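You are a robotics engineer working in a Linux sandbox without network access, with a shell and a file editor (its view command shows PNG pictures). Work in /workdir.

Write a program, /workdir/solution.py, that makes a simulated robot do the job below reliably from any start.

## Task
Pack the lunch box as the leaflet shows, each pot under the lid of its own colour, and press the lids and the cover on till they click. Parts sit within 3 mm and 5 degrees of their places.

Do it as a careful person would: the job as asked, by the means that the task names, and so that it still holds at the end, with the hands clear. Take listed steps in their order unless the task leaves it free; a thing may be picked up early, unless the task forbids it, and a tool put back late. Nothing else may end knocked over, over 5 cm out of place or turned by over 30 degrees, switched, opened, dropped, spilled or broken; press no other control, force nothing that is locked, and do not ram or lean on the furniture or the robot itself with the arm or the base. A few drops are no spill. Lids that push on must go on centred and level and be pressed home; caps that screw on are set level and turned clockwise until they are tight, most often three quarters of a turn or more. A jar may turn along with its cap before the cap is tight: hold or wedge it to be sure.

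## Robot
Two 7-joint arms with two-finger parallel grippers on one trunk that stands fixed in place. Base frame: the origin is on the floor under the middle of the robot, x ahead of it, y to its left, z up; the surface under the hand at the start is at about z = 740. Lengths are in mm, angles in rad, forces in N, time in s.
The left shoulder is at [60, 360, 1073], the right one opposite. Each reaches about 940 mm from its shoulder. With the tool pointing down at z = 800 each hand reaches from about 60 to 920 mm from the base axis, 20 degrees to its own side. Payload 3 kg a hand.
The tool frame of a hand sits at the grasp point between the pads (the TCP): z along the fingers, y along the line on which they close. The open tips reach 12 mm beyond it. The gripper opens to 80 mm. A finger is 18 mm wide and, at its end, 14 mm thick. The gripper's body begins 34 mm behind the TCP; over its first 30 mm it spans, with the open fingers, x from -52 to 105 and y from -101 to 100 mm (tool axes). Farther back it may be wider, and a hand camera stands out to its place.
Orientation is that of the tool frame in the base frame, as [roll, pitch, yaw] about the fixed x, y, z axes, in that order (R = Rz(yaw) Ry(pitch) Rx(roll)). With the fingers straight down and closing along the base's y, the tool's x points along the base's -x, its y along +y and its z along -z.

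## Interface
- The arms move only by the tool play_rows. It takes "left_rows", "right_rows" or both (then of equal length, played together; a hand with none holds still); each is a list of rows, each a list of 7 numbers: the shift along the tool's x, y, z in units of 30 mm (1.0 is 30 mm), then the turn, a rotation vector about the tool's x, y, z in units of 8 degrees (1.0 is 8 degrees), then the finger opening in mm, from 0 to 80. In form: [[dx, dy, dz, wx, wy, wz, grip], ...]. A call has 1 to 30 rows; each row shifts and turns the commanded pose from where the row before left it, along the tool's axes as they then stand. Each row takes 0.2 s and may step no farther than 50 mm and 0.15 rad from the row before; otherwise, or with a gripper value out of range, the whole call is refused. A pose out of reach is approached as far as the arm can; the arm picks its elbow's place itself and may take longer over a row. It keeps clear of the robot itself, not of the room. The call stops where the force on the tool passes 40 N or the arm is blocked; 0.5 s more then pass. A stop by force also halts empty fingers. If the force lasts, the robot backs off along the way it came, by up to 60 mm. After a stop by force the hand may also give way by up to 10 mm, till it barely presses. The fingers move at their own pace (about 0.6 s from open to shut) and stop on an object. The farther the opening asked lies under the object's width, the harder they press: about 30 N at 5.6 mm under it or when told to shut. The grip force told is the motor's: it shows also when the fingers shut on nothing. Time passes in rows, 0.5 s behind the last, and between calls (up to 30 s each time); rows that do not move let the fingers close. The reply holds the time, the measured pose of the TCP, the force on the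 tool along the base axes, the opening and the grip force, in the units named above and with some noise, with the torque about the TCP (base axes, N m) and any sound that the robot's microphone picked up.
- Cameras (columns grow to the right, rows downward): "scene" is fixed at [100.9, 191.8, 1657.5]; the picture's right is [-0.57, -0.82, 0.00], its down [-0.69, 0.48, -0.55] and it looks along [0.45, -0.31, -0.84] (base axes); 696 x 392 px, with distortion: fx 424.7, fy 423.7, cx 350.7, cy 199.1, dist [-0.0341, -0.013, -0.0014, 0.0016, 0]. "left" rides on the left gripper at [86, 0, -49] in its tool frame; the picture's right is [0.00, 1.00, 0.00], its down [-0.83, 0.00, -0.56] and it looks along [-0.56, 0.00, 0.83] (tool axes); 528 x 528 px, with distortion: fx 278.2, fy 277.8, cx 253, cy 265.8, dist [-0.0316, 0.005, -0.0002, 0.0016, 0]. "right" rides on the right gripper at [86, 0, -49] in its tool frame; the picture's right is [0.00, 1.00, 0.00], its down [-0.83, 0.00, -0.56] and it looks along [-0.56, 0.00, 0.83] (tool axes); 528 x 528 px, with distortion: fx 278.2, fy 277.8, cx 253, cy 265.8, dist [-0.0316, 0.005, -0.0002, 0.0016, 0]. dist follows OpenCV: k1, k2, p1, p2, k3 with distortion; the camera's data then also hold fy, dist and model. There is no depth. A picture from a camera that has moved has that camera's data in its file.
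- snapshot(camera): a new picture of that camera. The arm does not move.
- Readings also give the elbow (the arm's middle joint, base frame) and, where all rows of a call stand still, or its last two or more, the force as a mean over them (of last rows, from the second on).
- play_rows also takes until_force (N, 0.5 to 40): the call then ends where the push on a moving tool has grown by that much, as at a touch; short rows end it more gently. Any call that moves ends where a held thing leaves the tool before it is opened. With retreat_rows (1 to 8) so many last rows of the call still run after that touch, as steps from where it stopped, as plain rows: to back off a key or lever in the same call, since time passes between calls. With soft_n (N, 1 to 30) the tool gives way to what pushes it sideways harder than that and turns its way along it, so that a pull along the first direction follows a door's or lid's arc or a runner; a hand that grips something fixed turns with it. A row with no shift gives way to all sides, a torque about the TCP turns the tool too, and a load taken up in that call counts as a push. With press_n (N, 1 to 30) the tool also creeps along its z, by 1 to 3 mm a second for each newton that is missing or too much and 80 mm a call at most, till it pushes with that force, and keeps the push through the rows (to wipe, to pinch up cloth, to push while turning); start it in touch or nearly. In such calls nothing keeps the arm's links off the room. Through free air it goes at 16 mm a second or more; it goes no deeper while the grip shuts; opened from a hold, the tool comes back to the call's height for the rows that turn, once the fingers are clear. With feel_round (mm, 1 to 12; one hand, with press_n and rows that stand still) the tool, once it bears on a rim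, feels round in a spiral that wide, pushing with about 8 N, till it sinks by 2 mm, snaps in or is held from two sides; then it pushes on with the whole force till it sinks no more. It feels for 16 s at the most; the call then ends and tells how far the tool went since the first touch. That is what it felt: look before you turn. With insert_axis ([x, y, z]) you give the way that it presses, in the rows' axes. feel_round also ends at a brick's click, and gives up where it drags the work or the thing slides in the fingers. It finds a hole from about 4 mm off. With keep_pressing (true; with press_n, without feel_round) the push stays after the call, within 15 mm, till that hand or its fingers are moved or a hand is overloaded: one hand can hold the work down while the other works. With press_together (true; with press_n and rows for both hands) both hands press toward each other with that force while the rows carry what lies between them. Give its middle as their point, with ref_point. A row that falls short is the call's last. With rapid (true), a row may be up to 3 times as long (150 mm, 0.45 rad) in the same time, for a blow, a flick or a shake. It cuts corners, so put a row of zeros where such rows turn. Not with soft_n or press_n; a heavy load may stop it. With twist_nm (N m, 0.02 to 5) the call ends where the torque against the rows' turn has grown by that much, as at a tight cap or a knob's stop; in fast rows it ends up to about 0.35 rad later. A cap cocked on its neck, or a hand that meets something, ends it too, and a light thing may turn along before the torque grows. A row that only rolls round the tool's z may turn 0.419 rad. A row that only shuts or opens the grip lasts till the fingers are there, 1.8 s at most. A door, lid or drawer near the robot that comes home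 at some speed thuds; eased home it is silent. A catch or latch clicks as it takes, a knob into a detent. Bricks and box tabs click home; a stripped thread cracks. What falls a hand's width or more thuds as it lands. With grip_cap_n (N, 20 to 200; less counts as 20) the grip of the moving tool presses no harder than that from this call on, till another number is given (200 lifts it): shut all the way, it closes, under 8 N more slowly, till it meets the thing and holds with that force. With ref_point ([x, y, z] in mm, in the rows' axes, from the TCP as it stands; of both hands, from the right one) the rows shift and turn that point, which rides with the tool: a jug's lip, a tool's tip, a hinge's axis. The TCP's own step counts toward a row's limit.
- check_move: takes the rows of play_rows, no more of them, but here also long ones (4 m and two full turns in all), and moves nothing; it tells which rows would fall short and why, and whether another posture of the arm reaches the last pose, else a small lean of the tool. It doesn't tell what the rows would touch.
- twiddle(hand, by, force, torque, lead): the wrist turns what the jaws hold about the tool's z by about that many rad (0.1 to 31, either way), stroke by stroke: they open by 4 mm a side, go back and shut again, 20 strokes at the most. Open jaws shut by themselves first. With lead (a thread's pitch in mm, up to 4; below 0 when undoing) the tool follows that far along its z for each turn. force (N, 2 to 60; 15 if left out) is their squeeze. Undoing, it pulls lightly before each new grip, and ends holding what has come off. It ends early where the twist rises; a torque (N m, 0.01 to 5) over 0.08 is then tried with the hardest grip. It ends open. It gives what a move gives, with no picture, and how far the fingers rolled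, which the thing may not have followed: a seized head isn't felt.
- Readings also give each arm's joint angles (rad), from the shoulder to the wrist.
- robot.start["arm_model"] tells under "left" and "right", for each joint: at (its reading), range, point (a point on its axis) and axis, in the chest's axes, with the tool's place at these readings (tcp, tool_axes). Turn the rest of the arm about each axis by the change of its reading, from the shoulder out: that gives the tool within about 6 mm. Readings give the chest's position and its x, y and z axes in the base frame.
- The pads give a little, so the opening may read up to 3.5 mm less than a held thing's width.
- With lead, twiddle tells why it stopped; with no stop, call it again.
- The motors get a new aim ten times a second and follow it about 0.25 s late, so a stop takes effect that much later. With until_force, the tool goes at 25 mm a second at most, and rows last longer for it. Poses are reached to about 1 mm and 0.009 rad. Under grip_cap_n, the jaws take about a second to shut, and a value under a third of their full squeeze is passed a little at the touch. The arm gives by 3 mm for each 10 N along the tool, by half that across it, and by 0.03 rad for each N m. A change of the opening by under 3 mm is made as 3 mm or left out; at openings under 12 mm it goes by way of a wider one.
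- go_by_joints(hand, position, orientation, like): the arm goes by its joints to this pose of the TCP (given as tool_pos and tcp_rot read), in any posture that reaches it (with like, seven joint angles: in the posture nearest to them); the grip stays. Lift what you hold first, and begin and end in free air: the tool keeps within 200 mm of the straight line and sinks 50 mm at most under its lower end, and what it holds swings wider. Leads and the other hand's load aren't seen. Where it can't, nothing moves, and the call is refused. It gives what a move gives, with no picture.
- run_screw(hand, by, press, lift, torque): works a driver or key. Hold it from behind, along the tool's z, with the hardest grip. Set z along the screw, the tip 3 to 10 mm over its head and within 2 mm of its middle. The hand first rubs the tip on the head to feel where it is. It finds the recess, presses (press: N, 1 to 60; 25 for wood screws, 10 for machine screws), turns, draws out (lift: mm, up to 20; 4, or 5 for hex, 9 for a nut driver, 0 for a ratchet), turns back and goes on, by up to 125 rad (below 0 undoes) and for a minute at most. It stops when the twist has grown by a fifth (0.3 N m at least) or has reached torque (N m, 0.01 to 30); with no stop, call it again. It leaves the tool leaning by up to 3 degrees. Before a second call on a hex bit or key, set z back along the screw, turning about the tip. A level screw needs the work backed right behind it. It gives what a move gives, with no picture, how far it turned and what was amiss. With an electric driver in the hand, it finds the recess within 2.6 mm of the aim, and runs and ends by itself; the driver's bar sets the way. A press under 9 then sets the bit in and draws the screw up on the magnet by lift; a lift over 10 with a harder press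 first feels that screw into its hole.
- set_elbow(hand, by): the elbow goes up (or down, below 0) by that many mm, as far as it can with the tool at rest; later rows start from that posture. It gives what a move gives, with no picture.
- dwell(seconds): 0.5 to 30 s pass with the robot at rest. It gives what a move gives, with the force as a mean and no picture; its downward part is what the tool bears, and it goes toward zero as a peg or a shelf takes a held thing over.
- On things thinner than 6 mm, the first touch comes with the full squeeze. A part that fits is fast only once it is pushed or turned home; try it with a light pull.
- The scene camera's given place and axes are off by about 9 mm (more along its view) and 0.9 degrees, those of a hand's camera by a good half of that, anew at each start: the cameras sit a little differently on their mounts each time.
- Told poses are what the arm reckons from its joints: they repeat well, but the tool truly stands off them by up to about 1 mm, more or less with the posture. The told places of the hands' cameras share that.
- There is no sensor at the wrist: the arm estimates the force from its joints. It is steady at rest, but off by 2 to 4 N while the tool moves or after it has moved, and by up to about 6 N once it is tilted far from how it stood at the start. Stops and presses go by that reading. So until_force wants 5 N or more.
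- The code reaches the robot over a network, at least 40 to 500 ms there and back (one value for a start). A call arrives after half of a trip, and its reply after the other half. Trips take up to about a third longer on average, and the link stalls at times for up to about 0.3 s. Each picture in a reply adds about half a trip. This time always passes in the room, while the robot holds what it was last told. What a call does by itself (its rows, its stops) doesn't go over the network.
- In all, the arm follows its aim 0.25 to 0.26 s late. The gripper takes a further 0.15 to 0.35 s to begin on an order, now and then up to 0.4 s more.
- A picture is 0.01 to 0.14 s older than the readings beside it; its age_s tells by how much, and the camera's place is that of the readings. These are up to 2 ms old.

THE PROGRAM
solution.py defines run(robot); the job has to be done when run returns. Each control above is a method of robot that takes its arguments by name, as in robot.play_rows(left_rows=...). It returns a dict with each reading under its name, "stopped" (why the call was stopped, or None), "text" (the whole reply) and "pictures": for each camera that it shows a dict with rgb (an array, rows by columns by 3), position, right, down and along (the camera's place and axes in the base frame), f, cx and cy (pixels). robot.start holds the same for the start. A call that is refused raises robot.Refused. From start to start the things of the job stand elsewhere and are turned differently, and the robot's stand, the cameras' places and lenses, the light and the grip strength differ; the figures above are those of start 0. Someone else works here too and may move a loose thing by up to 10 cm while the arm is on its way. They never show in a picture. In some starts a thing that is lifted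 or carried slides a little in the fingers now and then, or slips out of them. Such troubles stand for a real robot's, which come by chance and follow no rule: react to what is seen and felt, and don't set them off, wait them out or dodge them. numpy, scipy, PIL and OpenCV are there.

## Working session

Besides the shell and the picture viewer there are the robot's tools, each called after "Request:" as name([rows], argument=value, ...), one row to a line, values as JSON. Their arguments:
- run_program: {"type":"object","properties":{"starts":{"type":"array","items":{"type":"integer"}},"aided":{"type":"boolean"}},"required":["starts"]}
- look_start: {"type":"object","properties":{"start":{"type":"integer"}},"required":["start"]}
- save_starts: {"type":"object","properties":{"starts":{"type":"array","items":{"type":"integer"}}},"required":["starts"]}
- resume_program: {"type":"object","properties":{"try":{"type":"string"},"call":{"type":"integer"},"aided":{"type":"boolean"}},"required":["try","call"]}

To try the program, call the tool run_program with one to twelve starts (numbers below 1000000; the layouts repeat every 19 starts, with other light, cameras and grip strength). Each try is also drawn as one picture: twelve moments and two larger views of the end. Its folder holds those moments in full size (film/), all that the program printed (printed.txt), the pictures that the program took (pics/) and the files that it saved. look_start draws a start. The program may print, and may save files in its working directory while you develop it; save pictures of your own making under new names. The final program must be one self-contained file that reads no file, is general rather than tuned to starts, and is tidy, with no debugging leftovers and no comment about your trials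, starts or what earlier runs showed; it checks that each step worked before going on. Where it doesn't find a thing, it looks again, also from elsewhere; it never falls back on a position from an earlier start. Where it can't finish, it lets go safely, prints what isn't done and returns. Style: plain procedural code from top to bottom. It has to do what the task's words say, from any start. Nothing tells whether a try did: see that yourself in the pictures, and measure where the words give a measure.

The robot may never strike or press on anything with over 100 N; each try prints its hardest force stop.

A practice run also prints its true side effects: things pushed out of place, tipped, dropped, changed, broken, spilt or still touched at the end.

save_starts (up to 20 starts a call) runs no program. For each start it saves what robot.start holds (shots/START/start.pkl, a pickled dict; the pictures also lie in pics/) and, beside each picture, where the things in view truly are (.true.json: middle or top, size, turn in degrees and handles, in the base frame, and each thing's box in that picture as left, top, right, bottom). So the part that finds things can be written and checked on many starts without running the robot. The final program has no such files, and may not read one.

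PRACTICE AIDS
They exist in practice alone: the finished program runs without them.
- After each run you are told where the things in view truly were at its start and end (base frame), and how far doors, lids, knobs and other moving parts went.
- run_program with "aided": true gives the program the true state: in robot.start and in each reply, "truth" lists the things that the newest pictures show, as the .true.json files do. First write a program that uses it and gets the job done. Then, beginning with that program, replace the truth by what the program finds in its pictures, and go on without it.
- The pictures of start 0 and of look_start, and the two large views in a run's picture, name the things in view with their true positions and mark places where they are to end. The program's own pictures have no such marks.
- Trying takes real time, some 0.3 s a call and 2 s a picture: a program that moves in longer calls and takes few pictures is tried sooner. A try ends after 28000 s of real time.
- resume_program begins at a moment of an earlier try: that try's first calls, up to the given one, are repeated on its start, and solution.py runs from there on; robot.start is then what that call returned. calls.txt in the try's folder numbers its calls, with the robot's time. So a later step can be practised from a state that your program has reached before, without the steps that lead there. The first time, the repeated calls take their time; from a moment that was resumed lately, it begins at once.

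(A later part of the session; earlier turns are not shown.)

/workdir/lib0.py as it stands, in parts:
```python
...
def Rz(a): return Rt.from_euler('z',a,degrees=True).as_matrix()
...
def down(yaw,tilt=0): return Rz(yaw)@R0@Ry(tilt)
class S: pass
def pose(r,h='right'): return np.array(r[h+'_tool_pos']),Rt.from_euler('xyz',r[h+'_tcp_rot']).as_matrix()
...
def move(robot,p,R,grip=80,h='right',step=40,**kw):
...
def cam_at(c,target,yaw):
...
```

Request:
run_program(starts=[8], aided=true)

```text
start 8: the program ran to its end; ended at 31 s after 23 calls; force stops 0; side effects: none; picture: runs/003_start8/film.png
truly, at the start (base frame, mm): lunch box middle [568.0, -135.0, 753.0], turned 165.0 degrees; white divider middle [491.0, -364.0, 760.0], turned -101.0 degrees; orange divider middle [532.0, -372.0, 760.0], turned -101.0 degrees; red pot middle [568.0, 147.0, 761.0], turned -84.0 degrees; yellow pot middle [678.0, 6.0, 761.0], turned -124.0 degrees; green pot middle [478.0, 130.0, 761.0], turned 64.0 degrees; blue pot middle [679.0, 161.0, 761.0], turned -156.0 degrees; ice pack middle [752.0, -177.0, 757.0], turned 17.0 degrees; picnic spoon middle [606.0, -371.0, 746.0], turned -175.0 degrees; red lid middle [563.0, 22.0, 746.0], turned 162.0 degrees; yellow lid middle [767.0, -54.0, 746.0], turned 22.0 degrees; green lid middle [334.0, -19.0, 746.0], turned -177.0 degrees; blue lid middle [806.0, 159.0, 746.0], turned 38.0 degrees; lunch box cover middle [732.0, -358.0, 768.0], turned -90.0 degrees; grinding cone middle [530.0, 285.0, 753.0], turned -90.0 degrees; dome nut middle [592.0, 285.0, 751.0], turned -90.0 degrees
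truly, at the end (base frame, mm): lunch box middle [568.0, -135.0, 753.0], turned 165.0 degrees; white divider middle [491.0, -364.0, 760.0], turned -101.0 degrees; orange divider middle [532.0, -372.0, 760.0], turned -101.0 degrees; red pot middle [568.0, 147.0, 761.0], turned -84.0 degrees; yellow pot middle [678.0, 6.0, 761.0], turned -124.0 degrees; green pot middle [478.0, 130.0, 761.0], turned 64.0 degrees; blue pot middle [679.0, 161.0, 761.0], turned -156.0 degrees; ice pack middle [752.0, -177.0, 757.0], turned 17.0 degrees; picnic spoon middle [606.0, -371.0, 746.0], turned -175.0 degrees; red lid middle [563.0, 22.0, 746.0], turned 162.0 degrees; yellow lid middle [767.0, -54.0, 746.0], turned 22.0 degrees; green lid middle [334.0, -19.0, 746.0], turned -177.0 degrees; blue lid middle [806.0, 159.0, 746.0], turned 38.0 degrees; lunch box cover middle [732.0, -358.0, 768.0], turned -90.0 degrees; slotted block middle [511.0, -368.0, 746.0], turned -101.0 degrees; grinding cone middle [530.0, 285.0, 753.0], turned -90.0 degrees
ize': [26.0, 26.0, 23.0], 'yaw': -90.0, 'tilt': 0, 'foot_top_z': [740.0, 763.0]}]
[ 838.62 -140.    993.47]
move [ 838.62 -140.    993.47] err [ 0.88 -0.3   0.03] [ 0.03  0.24 -0.02] stop None pics [] t 4.3 F [-0.5, 1.1, 0.5] w 79.9 q [0.279, 0.71, 0.012, 1.363, -0.216, 0.651, 0.431] real 2.0
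snap 1.1168568134307861 ['right']
[ 838.62 -210.   1023.47]
move [ 838.62 -210.   1023.47] err [-1.52  1.   -0.37] [ 0.29 -0.11  0.23] stop None pics [] t 5.7 F [-0.6, -0.2, -0.9] w 79.9 q [0.173, 0.606, 0.035, 1.47, -0.169, 0.63, 0.311] real 0.9
snap 1.4348223209381104 ['right']
[ 838.62  -70.   1023.47]
move [ 838.62  -70.   1023.47] err [ 0.98 -1.2  -0.07] [-0.34 -0.16 -0.26] stop None pics [] t 7.7 F [-0.8, -0.5, -0.4] w 79.9 q [0.38, 0.777, -0.002, 1.171, -0.239, 0.789, 0.517] real 1.4
snap 1.0507512092590332 ['right']
[ 858.17 -200.    918.6 ]
move [ 858.17 -200.    918.6 ] err [ 0.03  1.9  -1.2 ] [ 0.19  0.09 -0.01] stop None pics [] t 10.5 F [0.4, 0.3, -0.2] w 79.9 q [0.183, 0.841, 0.031, 1.323, -0.176, 0.593, 0.328] real 1.8
snap 1.1726946830749512 ['right']
move [ 600 -150  950] err [-0.1 -0.5  0.5] [ 0.09 -0.4  -0.15] stop None pics [] t 13.0 F [-0.7, 0.7, -0.7] w 79.9 q [0.237, 0.237, 0.136, 2.093, -0.047, 0.806, 0.405] real 1.8
move [ 568 -135  860] err [ 0.1 -0.3  0.7] [-0.35  0.15 -0.1 ] stop None pics [] t 14.3 F [0.1, 0.9, -0.6] w 79.9 q [0.312, 0.354, 0.103, 2.199, -0.07, 0.597, 0.73] real 0.9
snap 1.1706509590148926 ['right']
move [ 568 -135  830] err [-0.8 -0.7 -1.1] [-0.09  0.12  0.66] stop None pics [] t 17.9 F [-0.5, 0.4, -0.5] w 79.9 q [0.044, 0.45, 0.356, 2.192, -0.298, 0.546, -0.696] real 2.7
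snap 1.5008280277252197 ['right']
move [ 510 -368  840] err [-1.1  0.1 -1. ] [ 0.37  0.22 -0.49] stop None pics [] t 21.1 F [0.2, 1.5, -0.4] w 79.9 q [-0.07, 0.18, 0.049, 2.567, -0.005, 0.398, 0.183] real 2.1
snap 1.1981642246246338 ['right']
move [ 510 -368  820] err [-0.2  0.5  0.7] [-0.55 -0.1   0.22] stop None pics [] t 24.6 F [0.3, 0.8, -0.1] w 79.9 q [-0.304, 0.246, 0.255, 2.557, -0.206, 0.351, -1.246] real 2.2
snap 1.5675976276397705 ['right']
move [ 606 -371  810] err [ 0.5  0.1 -0.4] [0.32 0.11 0.02] stop None pics [] t 28.4 F [0.3, 0.9, 0.0] w 79.9 q [-0.021, 0.45, 0.0, 2.224, 0.01, 0.471, -0.031] real 2.5
snap 1.108121395111084 ['right']
move [ 732 -358  860] err [ 0.  -0.6  0.4] [-0.09  0.11 -0.02] stop None pics [] t 30.2 F [-0.5, 0.3, -0.9] w 79.9 q [0.003, 0.634, -0.002, 1.717, 0.0, 0.792, 0.002] real 1.2
snap 1.5195512771606445 ['right']
```

```bash
cd /workdir; ls runs/003_start8 runs/003_start8/pics; cut -c1-700 runs/003_start8/printed.txt | head -48; cat > mont.py <<'E'
import sys,cv2,numpy as np,glob
def mont(ims,cols,out):
    ims=list(ims)
    h=max(i.shape[0] for i in ims); w=max(i.shape[1] for i in ims)
    ims=[cv2.copyMakeBorder(i,0,h-i.shape[0],0,w-i.shape[1],cv2.BORDER_CONSTANT) for i in ims]
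    while len(ims)%cols: ims.append(np.zeros_like(ims[0]))
    cv2.imwrite(out,np.vstack([np.hstack(ims[j:j+cols]) for j in range(0,len(ims),cols)]))
def up(im,k): return cv2.resize(im,None,fx=k,fy=k,interpolation=cv2.INTER_CUBIC if k>1 else cv2.INTER_AREA)
if __name__=='__main__':
    d,cols,k=sys.argv[1],int(sys.argv[2]),float(sys.argv[3])
    fs=sorted(f for f in glob.glob(d+'/pics/*.png') if not f.split('/')[-1].startswith('000'))
    idx=[int(a) for a in sys.argv[4:]] or range(len(fs))
    ims=[]
    for i in idx:
        im=up(cv2.imread(fs[i]),k); cv2.putText(im,f'{i} {fs[i][-13:-4]}',(4,16),0,0.5,(255,255,255),1); ims.append(im)
    mont(ims,cols,'view/a.png')
E
python3 mont.py runs/003_start8 2 1.5 1 2 3 4
```

```text
runs/003_start8:
calls.txt
film
film.png
log.pkl
pics
printed.txt
solution.py

runs/003_start8/pics:
000_left.json
000_left.png
000_right.json
000_right.png
000_scene.json
000_scene.png
002_right.json
002_right.png
004_right.json
004_right.png
007_right.json
007_right.png
009_right.json
009_right.png
011_right.json
011_right.png
015_right.json
015_right.png
018_right.json
018_right.png
020_right.json
020_right.png
023_right.json
023_right.png
025_right.json
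025_right.png
028_right.json
028_right.png
[{'name': 'lunch box', 'centre': [568.0, -135.0, 753.0], 'size': [194.0, 133.0, 26.0], 'yaw': 165.0, 'tilt': 0, 'foot_top_z': [740.0, 766.0]}, {'name': 'white divider', 'centre': [491.0, -364.0, 760.0], 'size': [127.0, 4.0, 32.0], 'yaw': -101.0, 'tilt': 0, 'foot_top_z': [744.0, 776.0]}, {'name': 'orange divider', 'centre': [532.0, -372.0, 760.0], 'size': [119.0, 4.0, 32.0], 'yaw': -101.0, 'tilt': 0, 'foot_top_z': [744.0, 776.0]}, {'name': 'red pot', 'centre': [568.0, 147.0, 761.0], 'size': [49.0, 49.0, 42.0], 'yaw': -84.0, 'tilt': 0, 'foot_top_z': [740.0, 782.0]}, {'name': 'yellow pot', 'centre': [678.0, 6.0, 761.0], 'size': [49.0, 49.0, 42.0], 'yaw': -124.0, 'tilt': 0, 'foot_top_z': [740.0,
['Refused', 'start']
move [ 600 -250 1000] err [-0.4 -0.7 -0.3] [-0.02 -0.11 -0.02] stop None pics [] t 1.1 F [0.6, 0.1, -0.7] w 79.9 q [0.133, 0.089, 0.068, 2.152, -0.009, 0.899, 0.208] real 0.8
t: 1.1
left_tool_pos: [513.5, 198.2, 991.6]
left_tcp_rot: [-3.142, 0.0, -3.142]
left_force: [-0.6, -0.1, -0.6]
left_ft_torque: [0.03, -0.04, 0.01]
left_gripper_width: 79.9
left_gripper_force: 0.1
left_joint angles: [0.267, -0.091, 0.075, 2.396, 0.01, 0.836, 0.335]
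left_elbow: [109.9, 340.0, 1395.0]
right_tool_pos: [599.6, -250.7, 999.7]
right_tcp_rot: [3.142, 0.002, -3.142]
right_force: [0.6, 0.1, -0.7]
right_ft_torque: [-0.08, -0.08, 0.04]
right_gripper_width: 79.9
right_gripper_force: 0.1
right_joint angles: [0.133, 0.089, 0.068, 2.152, -0.009, 0.899, 0.208]
right_elbow: [168.1, -340.0, 1380.0]
right joints allow a turn about the tool's z of: [1.745, -3.84]
chest position: [-0.1, -0.4, 1073.0]
chest axes: [[1.0, 0.0, 0.0001], [0.0, 1.0, 0.0001], [-0.0001, -0.0001, 1.0]]
snap 1.2661356925964355 ['right']
taken
[{'name': 'lunch box', 'centre': [568.0, -135.0, 753.0], 'size': [194.0, 133.0, 26.0], 'yaw': 165.0, 'tilt': 0, 'foot_top_z': [740.0, 766.0]}, {'name': 'white divider', 'centre': [491.0, -364.0, 760.0], 'size': [127.0, 4.0, 32.0], 'yaw': -101.0, 'tilt': 0, 'foot_top_z': [744.0, 776.0]}, {'name': 'orange divider', 'centre': [532.0, -372.0, 760.0], 'size': [119.0, 4.0, 32.0], 'yaw': -101.0, 'tilt': 0, 'foot_top_z': [744.0, 776.0]}, {'name': 'red pot', 'centre': [568.0, 147.0, 761.0], 'size': [49.0, 49.0, 42.0], 'yaw': -84.0, 'tilt': 0, 'foot_top_z': [740.0, 782.0]}, {'name': 'yellow pot', 'centre': [678.0, 6.0, 761.0], 'size': [49.0, 49.0, 42.0], 'yaw': -124.0, 'tilt': 0, 'foot_top_z': [740.0,
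[ 838.62 -140.    993.47]
move [ 838.62 -140.    993.47] err [ 0.88 -0.3   0.03] [ 0.03  0.24 -0.02] stop None pics [] t 4.3 F [-0.5, 1.1, 0.5] w 79.9 q [0.279, 0.71, 0.012, 1.363, -0.216, 0.651, 0.431] real 2.0
snap 1.1168568134307861 ['right']
[ 838.62 -210.   1023.47]
move [ 838.62 -210.   1023.47] err [-1.52  1.   -0.37] [ 0.29 -0.11  0.23] stop None pics [] t 5.7 F [-0.6, -0.2, -0.9] w 79.9 q [0.173, 0.606, 0.035, 1.47, -0.169, 0.63, 0.311] real 0.9
snap 1.4348223209381104 ['right']
[ 838.62  -70.   1023.47]
move [ 838.62  -70.   1023.47] err [ 0.98 -1.2  -0.07] [-0.34 -0.16 -0.26] stop None pics [] t 7.7 F [-0.8, -0.5, -0.4] w 79.9 q [0.38, 0.777, -0.002, 1.171, -0.239, 0.789, 0.517] real 1.4
snap 1.0507512092590332 ['right']
[ 858.17 -200.    918.6 ]
move [ 858.17 -200.    918.6 ] err [ 0.03  1.9  -1.2 ] [ 0.19  0.09 -0.01] stop None pics [] t 10.5 F [0.4, 0.3, -0.2] w 79.9 q [0.183, 0.841, 0.031, 1.323, -0.176, 0.593, 0.328] real 1.8
snap 1.1726946830749512 ['right']
move [ 600 -150  950] err [-0.1 -0.5  0.5] [ 0.09 -0.4  -0.15] stop None pics [] t 13.0 F [-0.7, 0.7, -0.7] w 79.9 q [0.237, 0.237, 0.136, 2.093, -0.047, 0.806, 0.405] real 1.8
move [ 568 -135  860] err [ 0.1 -0.3  0.7] [-0.35  0.15 -0.1 ] stop None pics [] t 14.3 F [0.1, 0.9, -0.6] w 79.9 q [0.312, 0.354, 0.103, 2.199, -0.07, 0.597, 0.73] real 0.9
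snap 1.1706509590148926 ['right']
move [ 568 -135  830] err [-0.8 -0.7 -1.1] [-0.09  0.12  0.66] stop None pics [] t 17.9 F [-0.5, 0.4, -0.5] w 79.9 q [0.044, 0.45, 0.356, 2.192, -0.298, 0.546, -0.696] real 2.7
snap 1.5008280277252197 ['right']
move [ 510 -368  840] err [-1.1  0.1 -1. ] [ 0.37  0.22 -0.49] stop None pics [] t 21.1 F [0.2, 1.5, -0.4] w 79.9 q [-0.07, 0.18, 0.049, 2.567, -0.005, 0.398, 0.183] real 2.1
snap 1.1981642246246338 ['right']
move [ 510 -368  820] err [-0.2  0.5  0.7] [-0.55 -0.1   0.22] stop None pics [] t 24.6 F [0.3, 0.8, -0.1] w 79.9 q [-0.304, 0.246, 0.255, 2.557, -0.206, 0.351, -1.246] real 2.2
snap 1.5675976276397705 ['right']
move [ 606 -371  810] err [ 0.5  0.1 -0.4] [0.32 0.11 0.02] stop None pics [] t 28.4 F [0.3, 0.9, 0.0] w 79.9 q [-0.021, 0.45, 0.0, 2.224, 0.01, 0.471, -0.031] real 2.5
```

View /workdir/view/a.png

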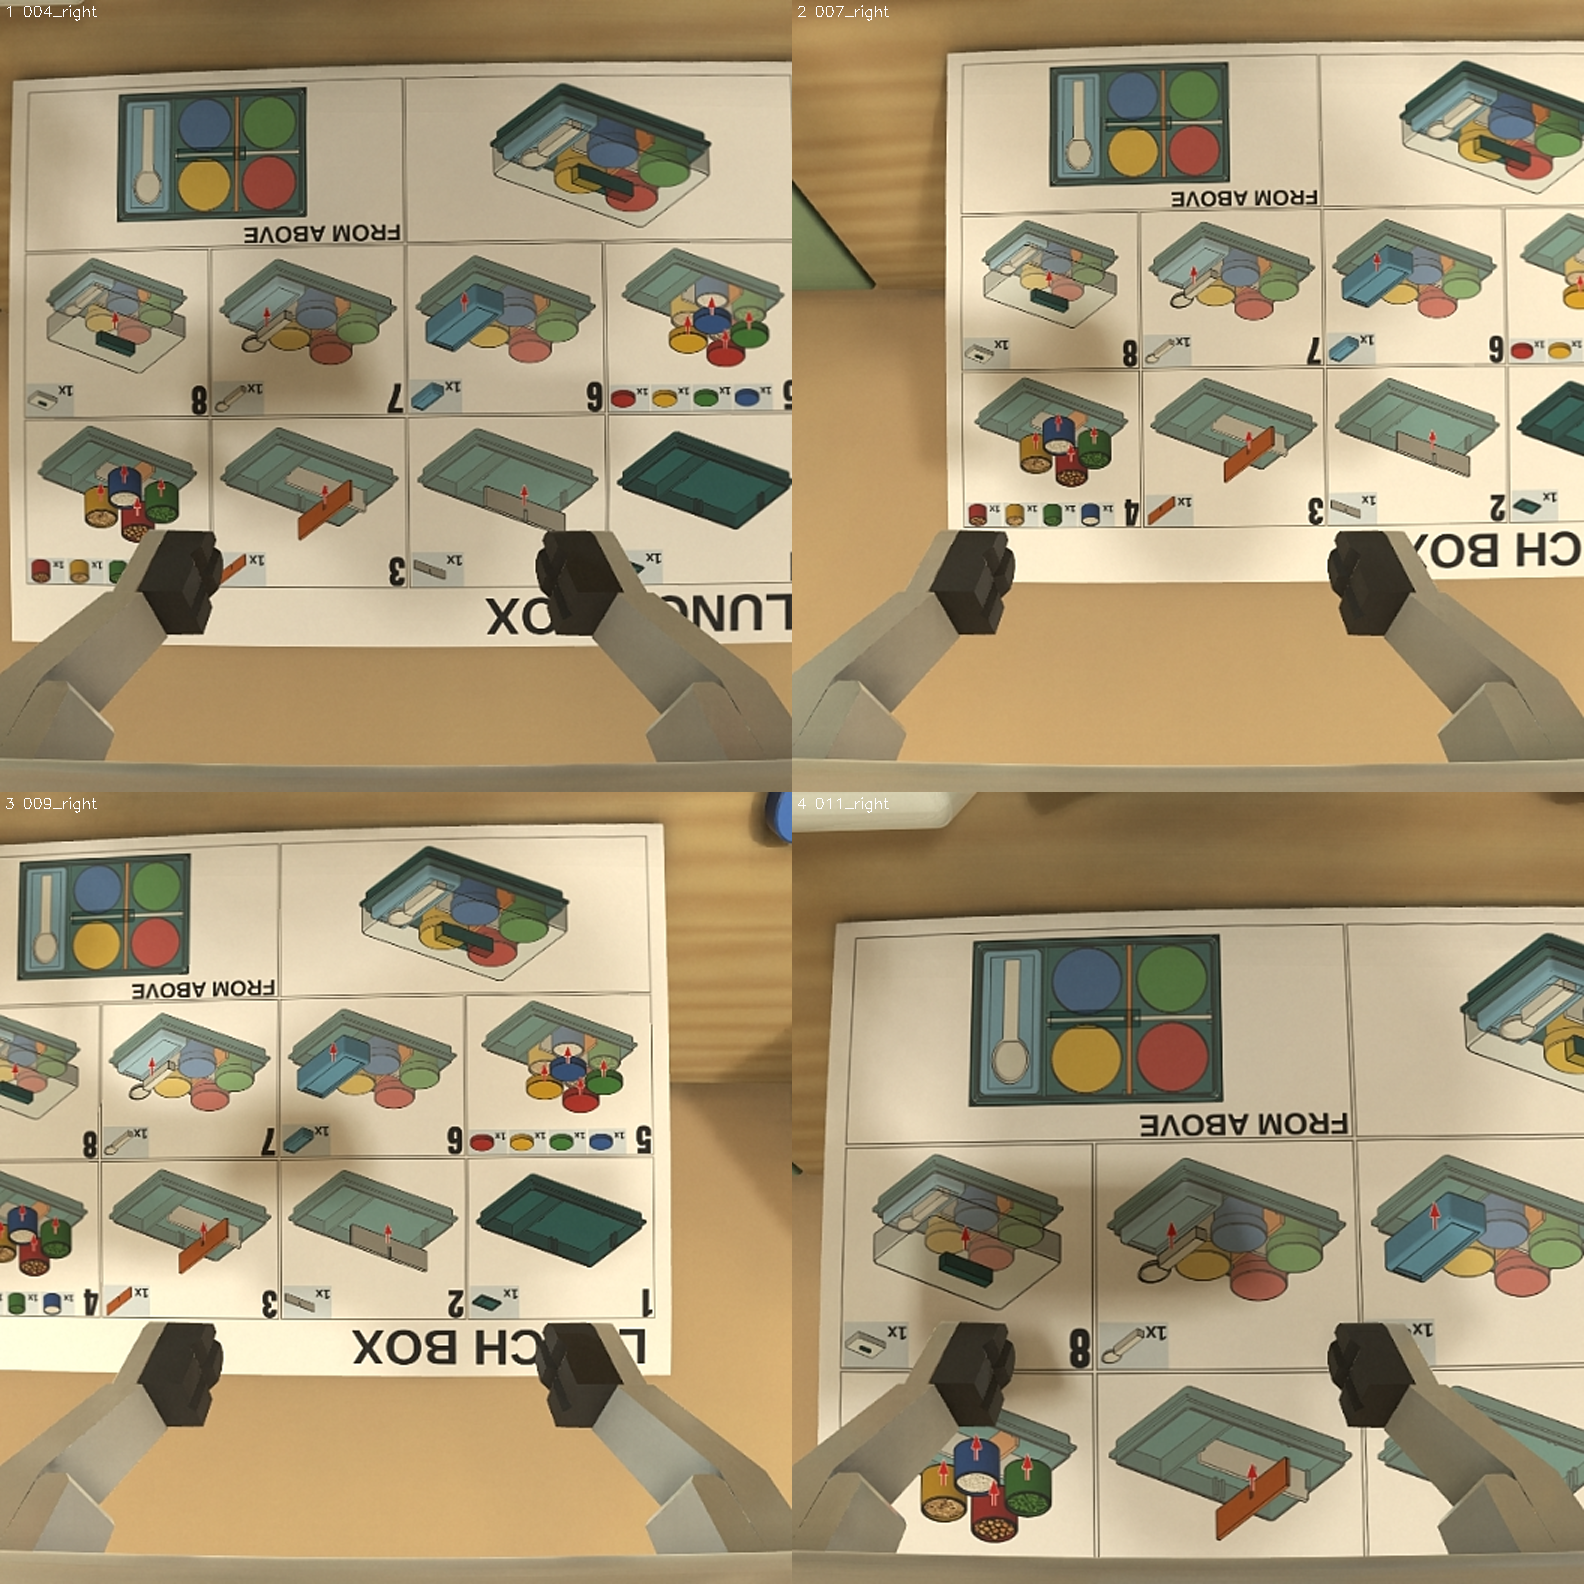

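```bash
cd /workdir; python3 mont.py runs/003_start8 3 1.0 5 6 7 8 9 10; python3 -c "
import cv2
from mont import *
im=cv2.imread('runs/003_start8/pics/011_right.png')
cv2.imwrite('view/b.png',up(cv2.rotate(im[85:350,40:400],cv2.ROTATE_180),3.5))"
```

```text
(no output)
```

View /workdir/view/a.png

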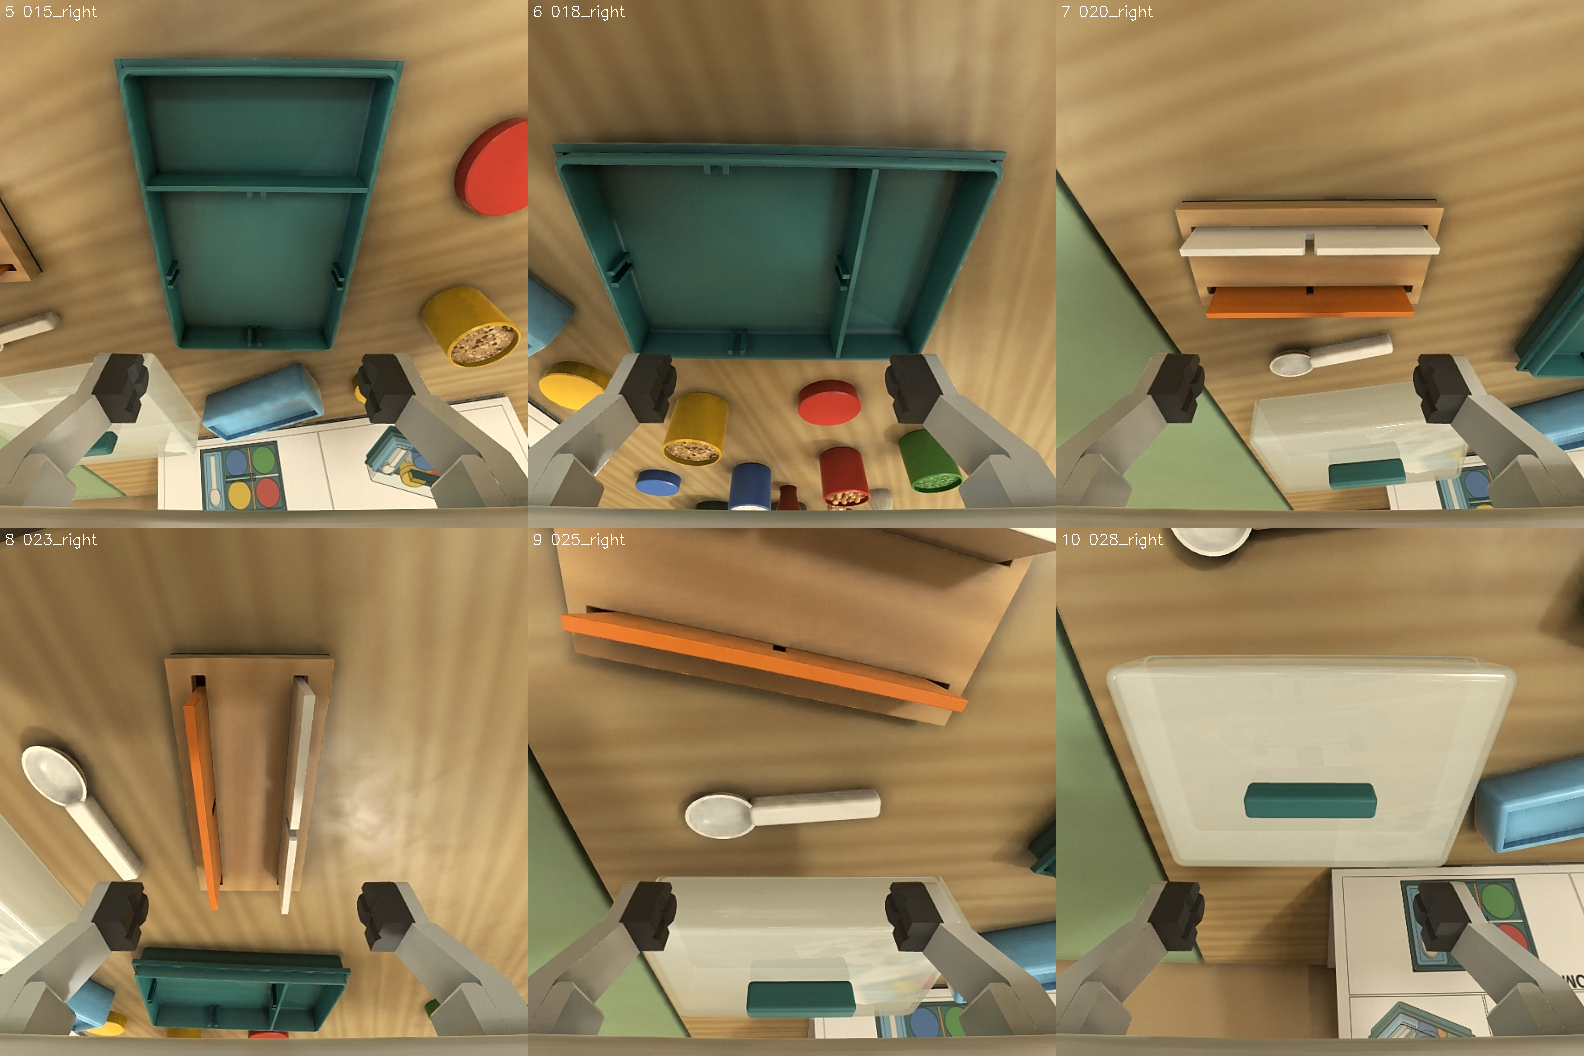

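View /workdir/view/b.png

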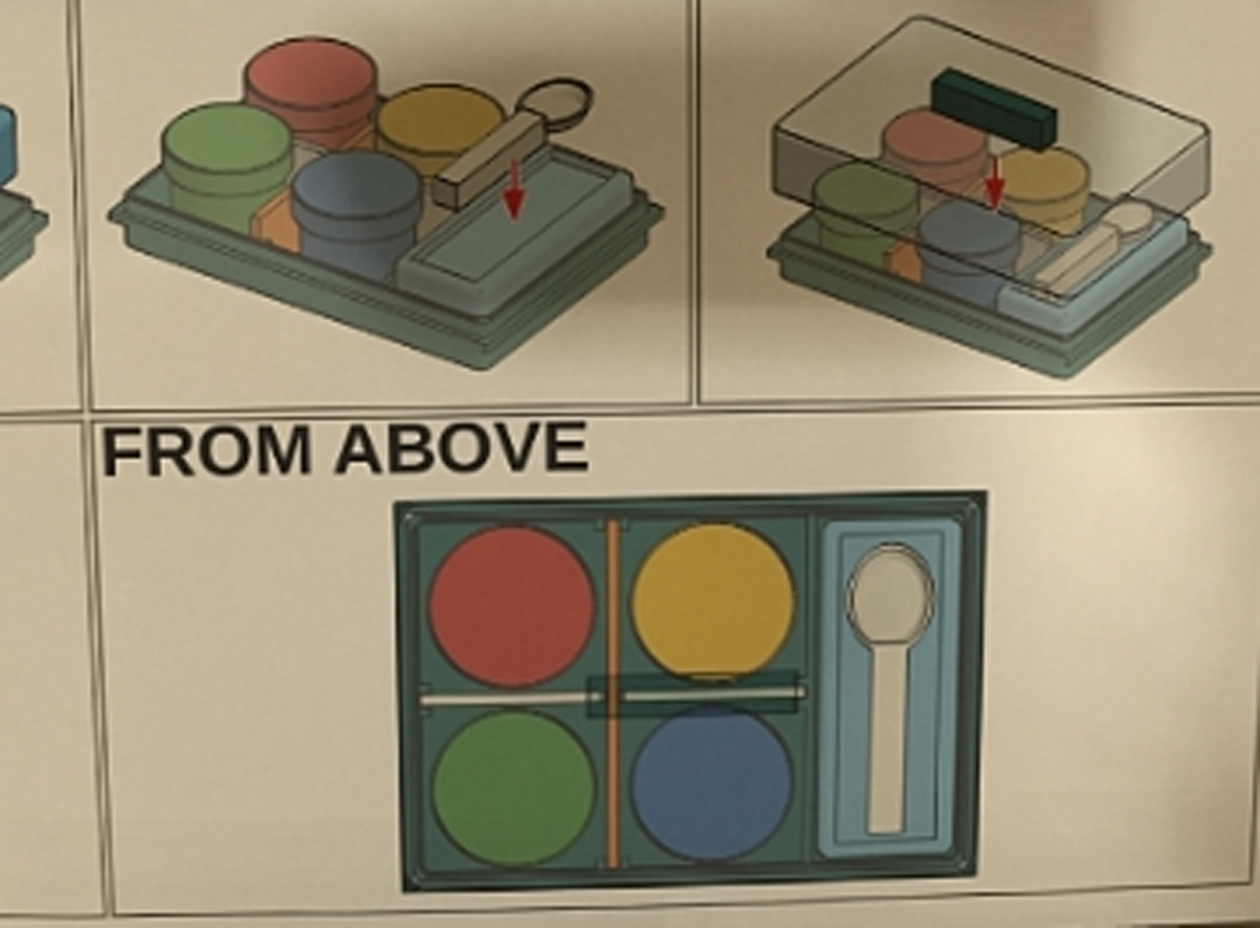

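```bash
cd /workdir; sed -i "s/^    print('move'.*/    if not getattr(S,'quiet',0) or np.linalg.norm(q-p)>4 or S.r['stopped']: print('move',np.array(p),'err',q-p,np.degrees(Rt.from_matrix(Rq@R.T).as_rotvec()),'stop',S.r['stopped'],'F',S.r[h+'_force'],'w',S.r[h+'_gripper_width'])/" lib0.py
cat >> lib0.py <<'E'
def yaw_of(R,p,h='right'):
    y=np.degrees(np.arctan2(-R[0,1],R[1,1])); mid=45 if h=='right' else -45
    return (y-mid+180)%360-180+mid
def go(robot,p,yaw,tilt=0,grip=80,h='right',**kw):
    p0,Ra=pose(S.r,h); y0=yaw_of(Ra,p0,h)
    if abs(yaw-y0)>150: move(robot,(p0+np.array(p))/2,down((y0+yaw)/2),grip,h)
    return move(robot,p,down(yaw,tilt),grip,h,**kw)
def still(robot,grip,n=3,h='right'):
    S.r=robot.play_rows(**{h+'_rows':[[0,0,0,0,0,0,grip]]*n}); return S.r
LOG=[]
def snap(robot,tag='',h='right'):
    r=robot.snapshot(camera=h); c=dict(r['pictures'][h]); c['tag']=tag; c['hand']=h
    c['read']={k:v for k,v in S.r.items() if k not in('pictures','text','arm_model')}; c['truth']=r.get('truth'); c['keys']=list(r)
    LOG.append(c); return c
def save(): pickle.dump(LOG,open('log.pkl','wb'))
E
cat lib0.py > solution.py; cat >> solution.py <<'E'
def run(robot):
    S.r=robot.start; S.quiet=1
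    move(robot,[450,480,1000],down(0),h='left')
    def at(tag,p,yaw,tilt=0,grip=80):
        go(robot,p,yaw,tilt,grip); still(robot,grip,2); snap(robot,tag)
    for yaw in (-90,-15,30,75,120,165): at('box',[568,-135,850],yaw)
    for yaw in (165,75,-15,-90): at('boxhi',[568,-135,940],yaw)
    for yaw in (-15,75,165):
        d=Rz(yaw)@[1,0,0]
        at('boxlow',np.array([568,-135,800])-d*(75 if yaw!=75 else 45),yaw)
        go(robot,[568,-135,830],yaw)
        at('boxtop',np.array([568,-135,830])+d*45,yaw,25)
    go(robot,[568,-135,880],75)
    for yaw in (79,-11): at('rack',[510,-368,815],yaw)
    at('rack',[465,-360,800],-11); go(robot,[500,-360,840],0)
    for yaw in (-85,5,95): at('spoon',[606,-371,812],yaw)
    go(robot,[606,-371,850],95)
    for yaw in (90,0,-90): at('cover',[732,-358,850],yaw)
    at('cover',[660,-358,820],0)
    for yaw in (-73,17,107): at('ice',[745,-177,830],yaw)
    at('ice',[700,-177,810],0)
    for yaw in (0,90): at('pot',[678,6,815],yaw)
    at('lid',[563,22,810],0)
    at('lid',[334,-19,810],45); at('lid',[334,-19,765],45); go(robot,[334,-19,850],45)
    for g in (80,60,40,20,0): at('finger',[400,-200,850],0,0,g); 
    go(robot,[500,-30,950],0,0,40)
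    p,R=cam_at(np.array([500,150.,960]),[500,-30,960],0)
    print(robot.check_move(left_rows=[[0,0,-1,0,0,0,80]])['text'])
    for yaw,g in ((0,40),(90,40),(90,0)):
        go(robot,[500,-30,950],yaw,0,g); still(robot,g,3); keep=S.r
        move(robot,[500,200,1020],down(-90),h='left')
        move(robot,[500,110,955],down(-90,-30),h='left'); still(robot,80,2,'left'); snap(robot,'side','left')
        move(robot,[500,200,1020],down(-90),h='left')
    save()
E
```

```text
(no output)
```

Request:
run_program(starts=[8])

```text
start 8: the program ran to its end; ended at 200 s after 151 calls; force stops 0; side effects: none; picture: runs/004_start8/film.png
truly, at the start (base frame, mm): lunch box middle [568.0, -135.0, 753.0], turned 165.0 degrees; white divider middle [491.0, -364.0, 760.0], turned -101.0 degrees; orange divider middle [532.0, -372.0, 760.0], turned -101.0 degrees; red pot middle [568.0, 147.0, 761.0], turned -84.0 degrees; yellow pot middle [678.0, 6.0, 761.0], turned -124.0 degrees; green pot middle [478.0, 130.0, 761.0], turned 64.0 degrees; blue pot middle [679.0, 161.0, 761.0], turned -156.0 degrees; ice pack middle [752.0, -177.0, 757.0], turned 17.0 degrees; picnic spoon middle [606.0, -371.0, 746.0], turned -175.0 degrees; red lid middle [563.0, 22.0, 746.0], turned 162.0 degrees; yellow lid middle [767.0, -54.0, 746.0], turned 22.0 degrees; green lid middle [334.0, -19.0, 746.0], turned -177.0 degrees; blue lid middle [806.0, 159.0, 746.0], turned 38.0 degrees; lunch box cover middle [732.0, -358.0, 768.0], turned -90.0 degrees; grinding cone middle [530.0, 285.0, 753.0], turned -90.0 degrees; dome nut middle [592.0, 285.0, 751.0], turned -90.0 degrees
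truly, at the end (base frame, mm): lunch box middle [568.0, -135.0, 753.0], turned 165.0 degrees; white divider middle [491.0, -364.0, 760.0], turned -101.0 degrees; orange divider middle [532.0, -372.0, 760.0], turned -101.0 degrees; red pot middle [568.0, 147.0, 761.0], turned -84.0 degrees; yellow pot middle [678.0, 6.0, 761.0], turned -124.0 degrees; green pot middle [478.0, 130.0, 761.0], turned 64.0 degrees; blue pot middle [679.0, 161.0, 761.0], turned -156.0 degrees; ice pack middle [752.0, -177.0, 757.0], turned 17.0 degrees; picnic spoon middle [606.0, -371.0, 746.0], turned -175.0 degrees; red lid middle [563.0, 22.0, 746.0], turned 162.0 degrees; yellow lid middle [767.0, -54.0, 746.0], turned 22.0 degrees; green lid middle [334.0, -19.0, 746.0], turned -177.0 degrees; blue lid middle [806.0, 159.0, 746.0], turned 38.0 degrees; lunch box cover middle [732.0, -358.0, 768.0], turned -90.0 degrees; dome nut middle [592.0, 285.0, 751.0], turned -90.0 degrees; crank grip middle [650.0, 233.0, 758.0], turned -90.0 degrees
solution.py:30: RuntimeWarning: invalid value encountered in divide
  r=np.array([-np.sin(np.radians(yaw)),np.cos(np.radians(yaw)),0]); r-=d*(r@d); r/=np.linalg.norm(r)
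every row is in reach
```

```bash
cd /workdir; cat > ml.py <<'E'
import sys,pickle
from mont import *
L=pickle.load(open(sys.argv[1]+'/log.pkl','rb')); cols,k=int(sys.argv[2]),float(sys.argv[3])
idx=[int(a) for a in sys.argv[4:]] or range(len(L))
ims=[]
for i in idx:
    im=up(L[i]['rgb'][:,:,::-1].copy(),k); cv2.putText(im,f"{i} {L[i]['tag']}",(4,14),0,0.5,(255,255,255),1); ims.append(im)
mont(ims,cols,'view/a.png')
E
python3 ml.py runs/004_start8 8 0.37; python3 -c "
import pickle
L=pickle.load(open('runs/004_start8/log.pkl','rb')); print(L[0]['keys'], L[0]['read'].keys())"
```

```text
['stopped', 'text', 'taken', 'pictures'] dict_keys(['stopped', 't', 'left_tool_pos', 'left_tcp_rot', 'left_force', 'left_mean force', 'left_ft_torque', 'left_gripper_width', 'left_gripper_force', 'left_joint angles', 'left_elbow', 'right_tool_pos', 'right_tcp_rot', 'right_force', 'right_mean force', 'right_ft_torque', 'right_gripper_width', 'right_gripper_force', 'right_joint angles', 'right_elbow', "right joints allow a turn about the tool's z of", 'chest position', 'chest axes'])
```

View /workdir/view/a.png

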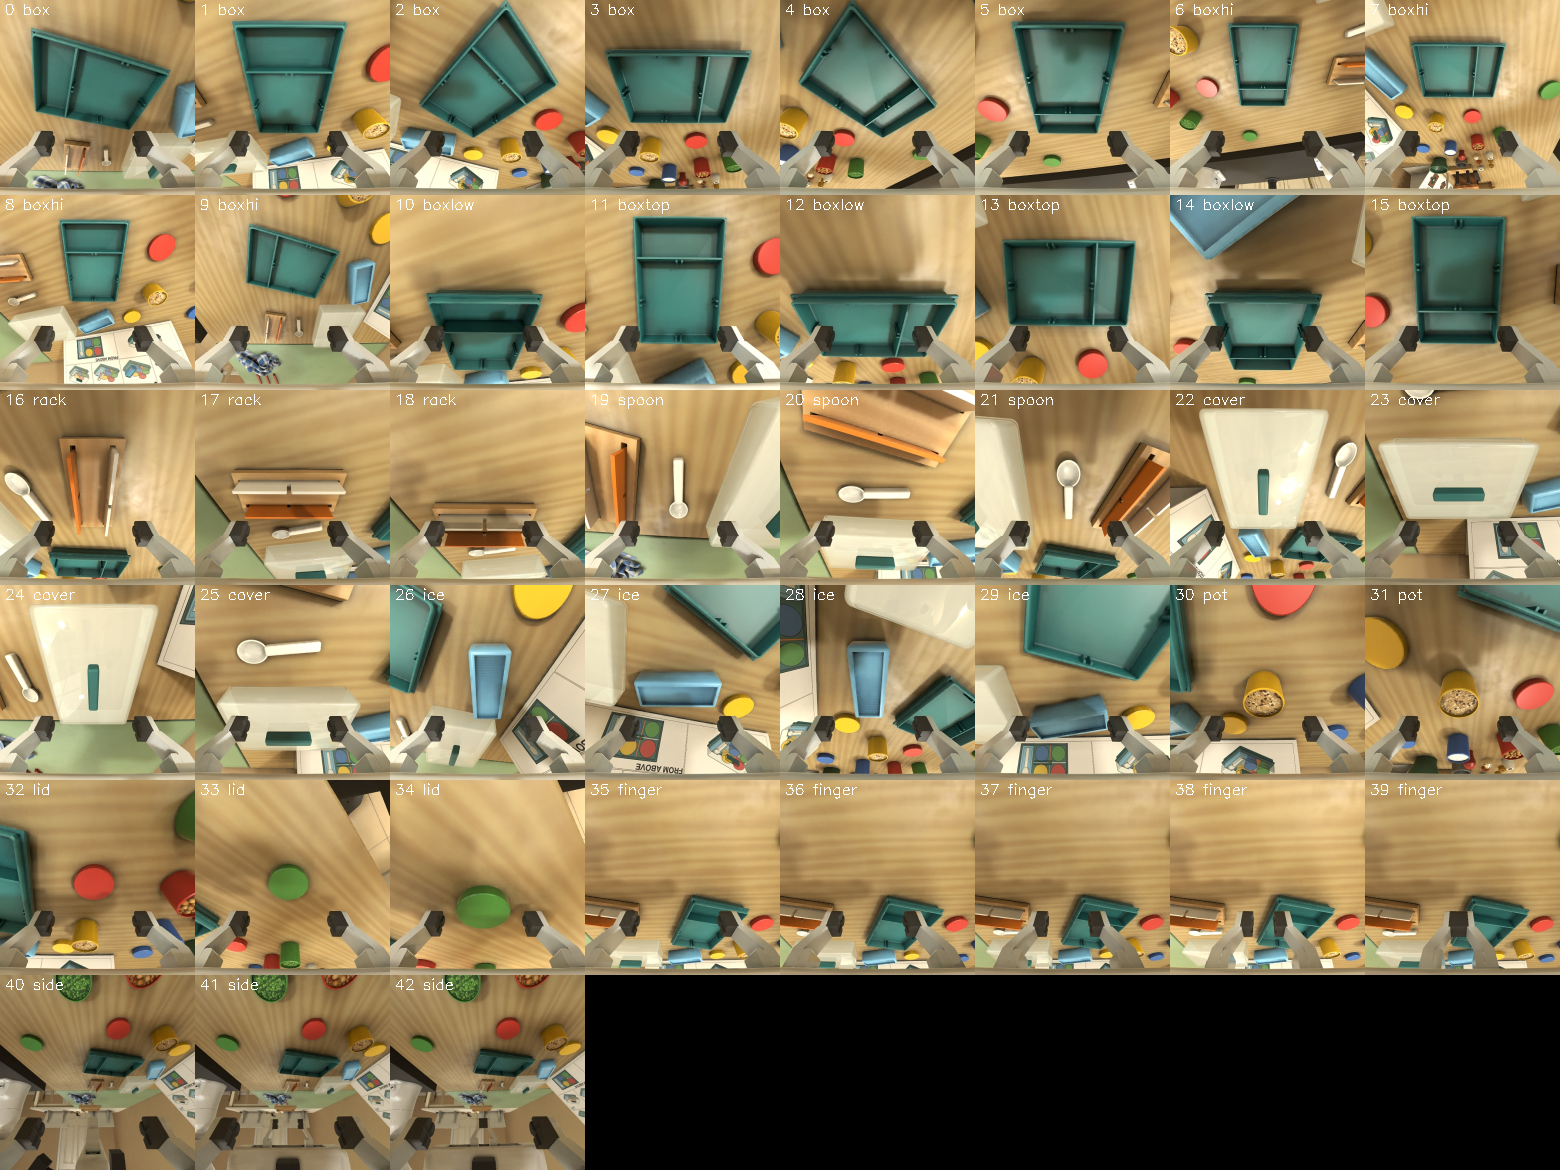

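```bash
cd /workdir; python3 -c "
import pickle
from mont import *
L=pickle.load(open('runs/004_start8/log.pkl','rb'))
def c(i,x0,y0,w,h,k): return up(L[i]['rgb'][y0:y0+h,x0:x0+w,::-1].copy(),k)
mont([c(35,40,335,130,110,4),c(37,140,335,130,110,4),c(39,195,335,130,110,4),c(40,190,418,130,110,4),c(41,190,418,130,110,4),c(42,190,418,130,110,4),c(10,85,240,130,110,4),c(12,10,240,130,110,4),c(34,170,270,180,150,2.88)],3,'view/a.png')
"
```

```text
(no output)
```

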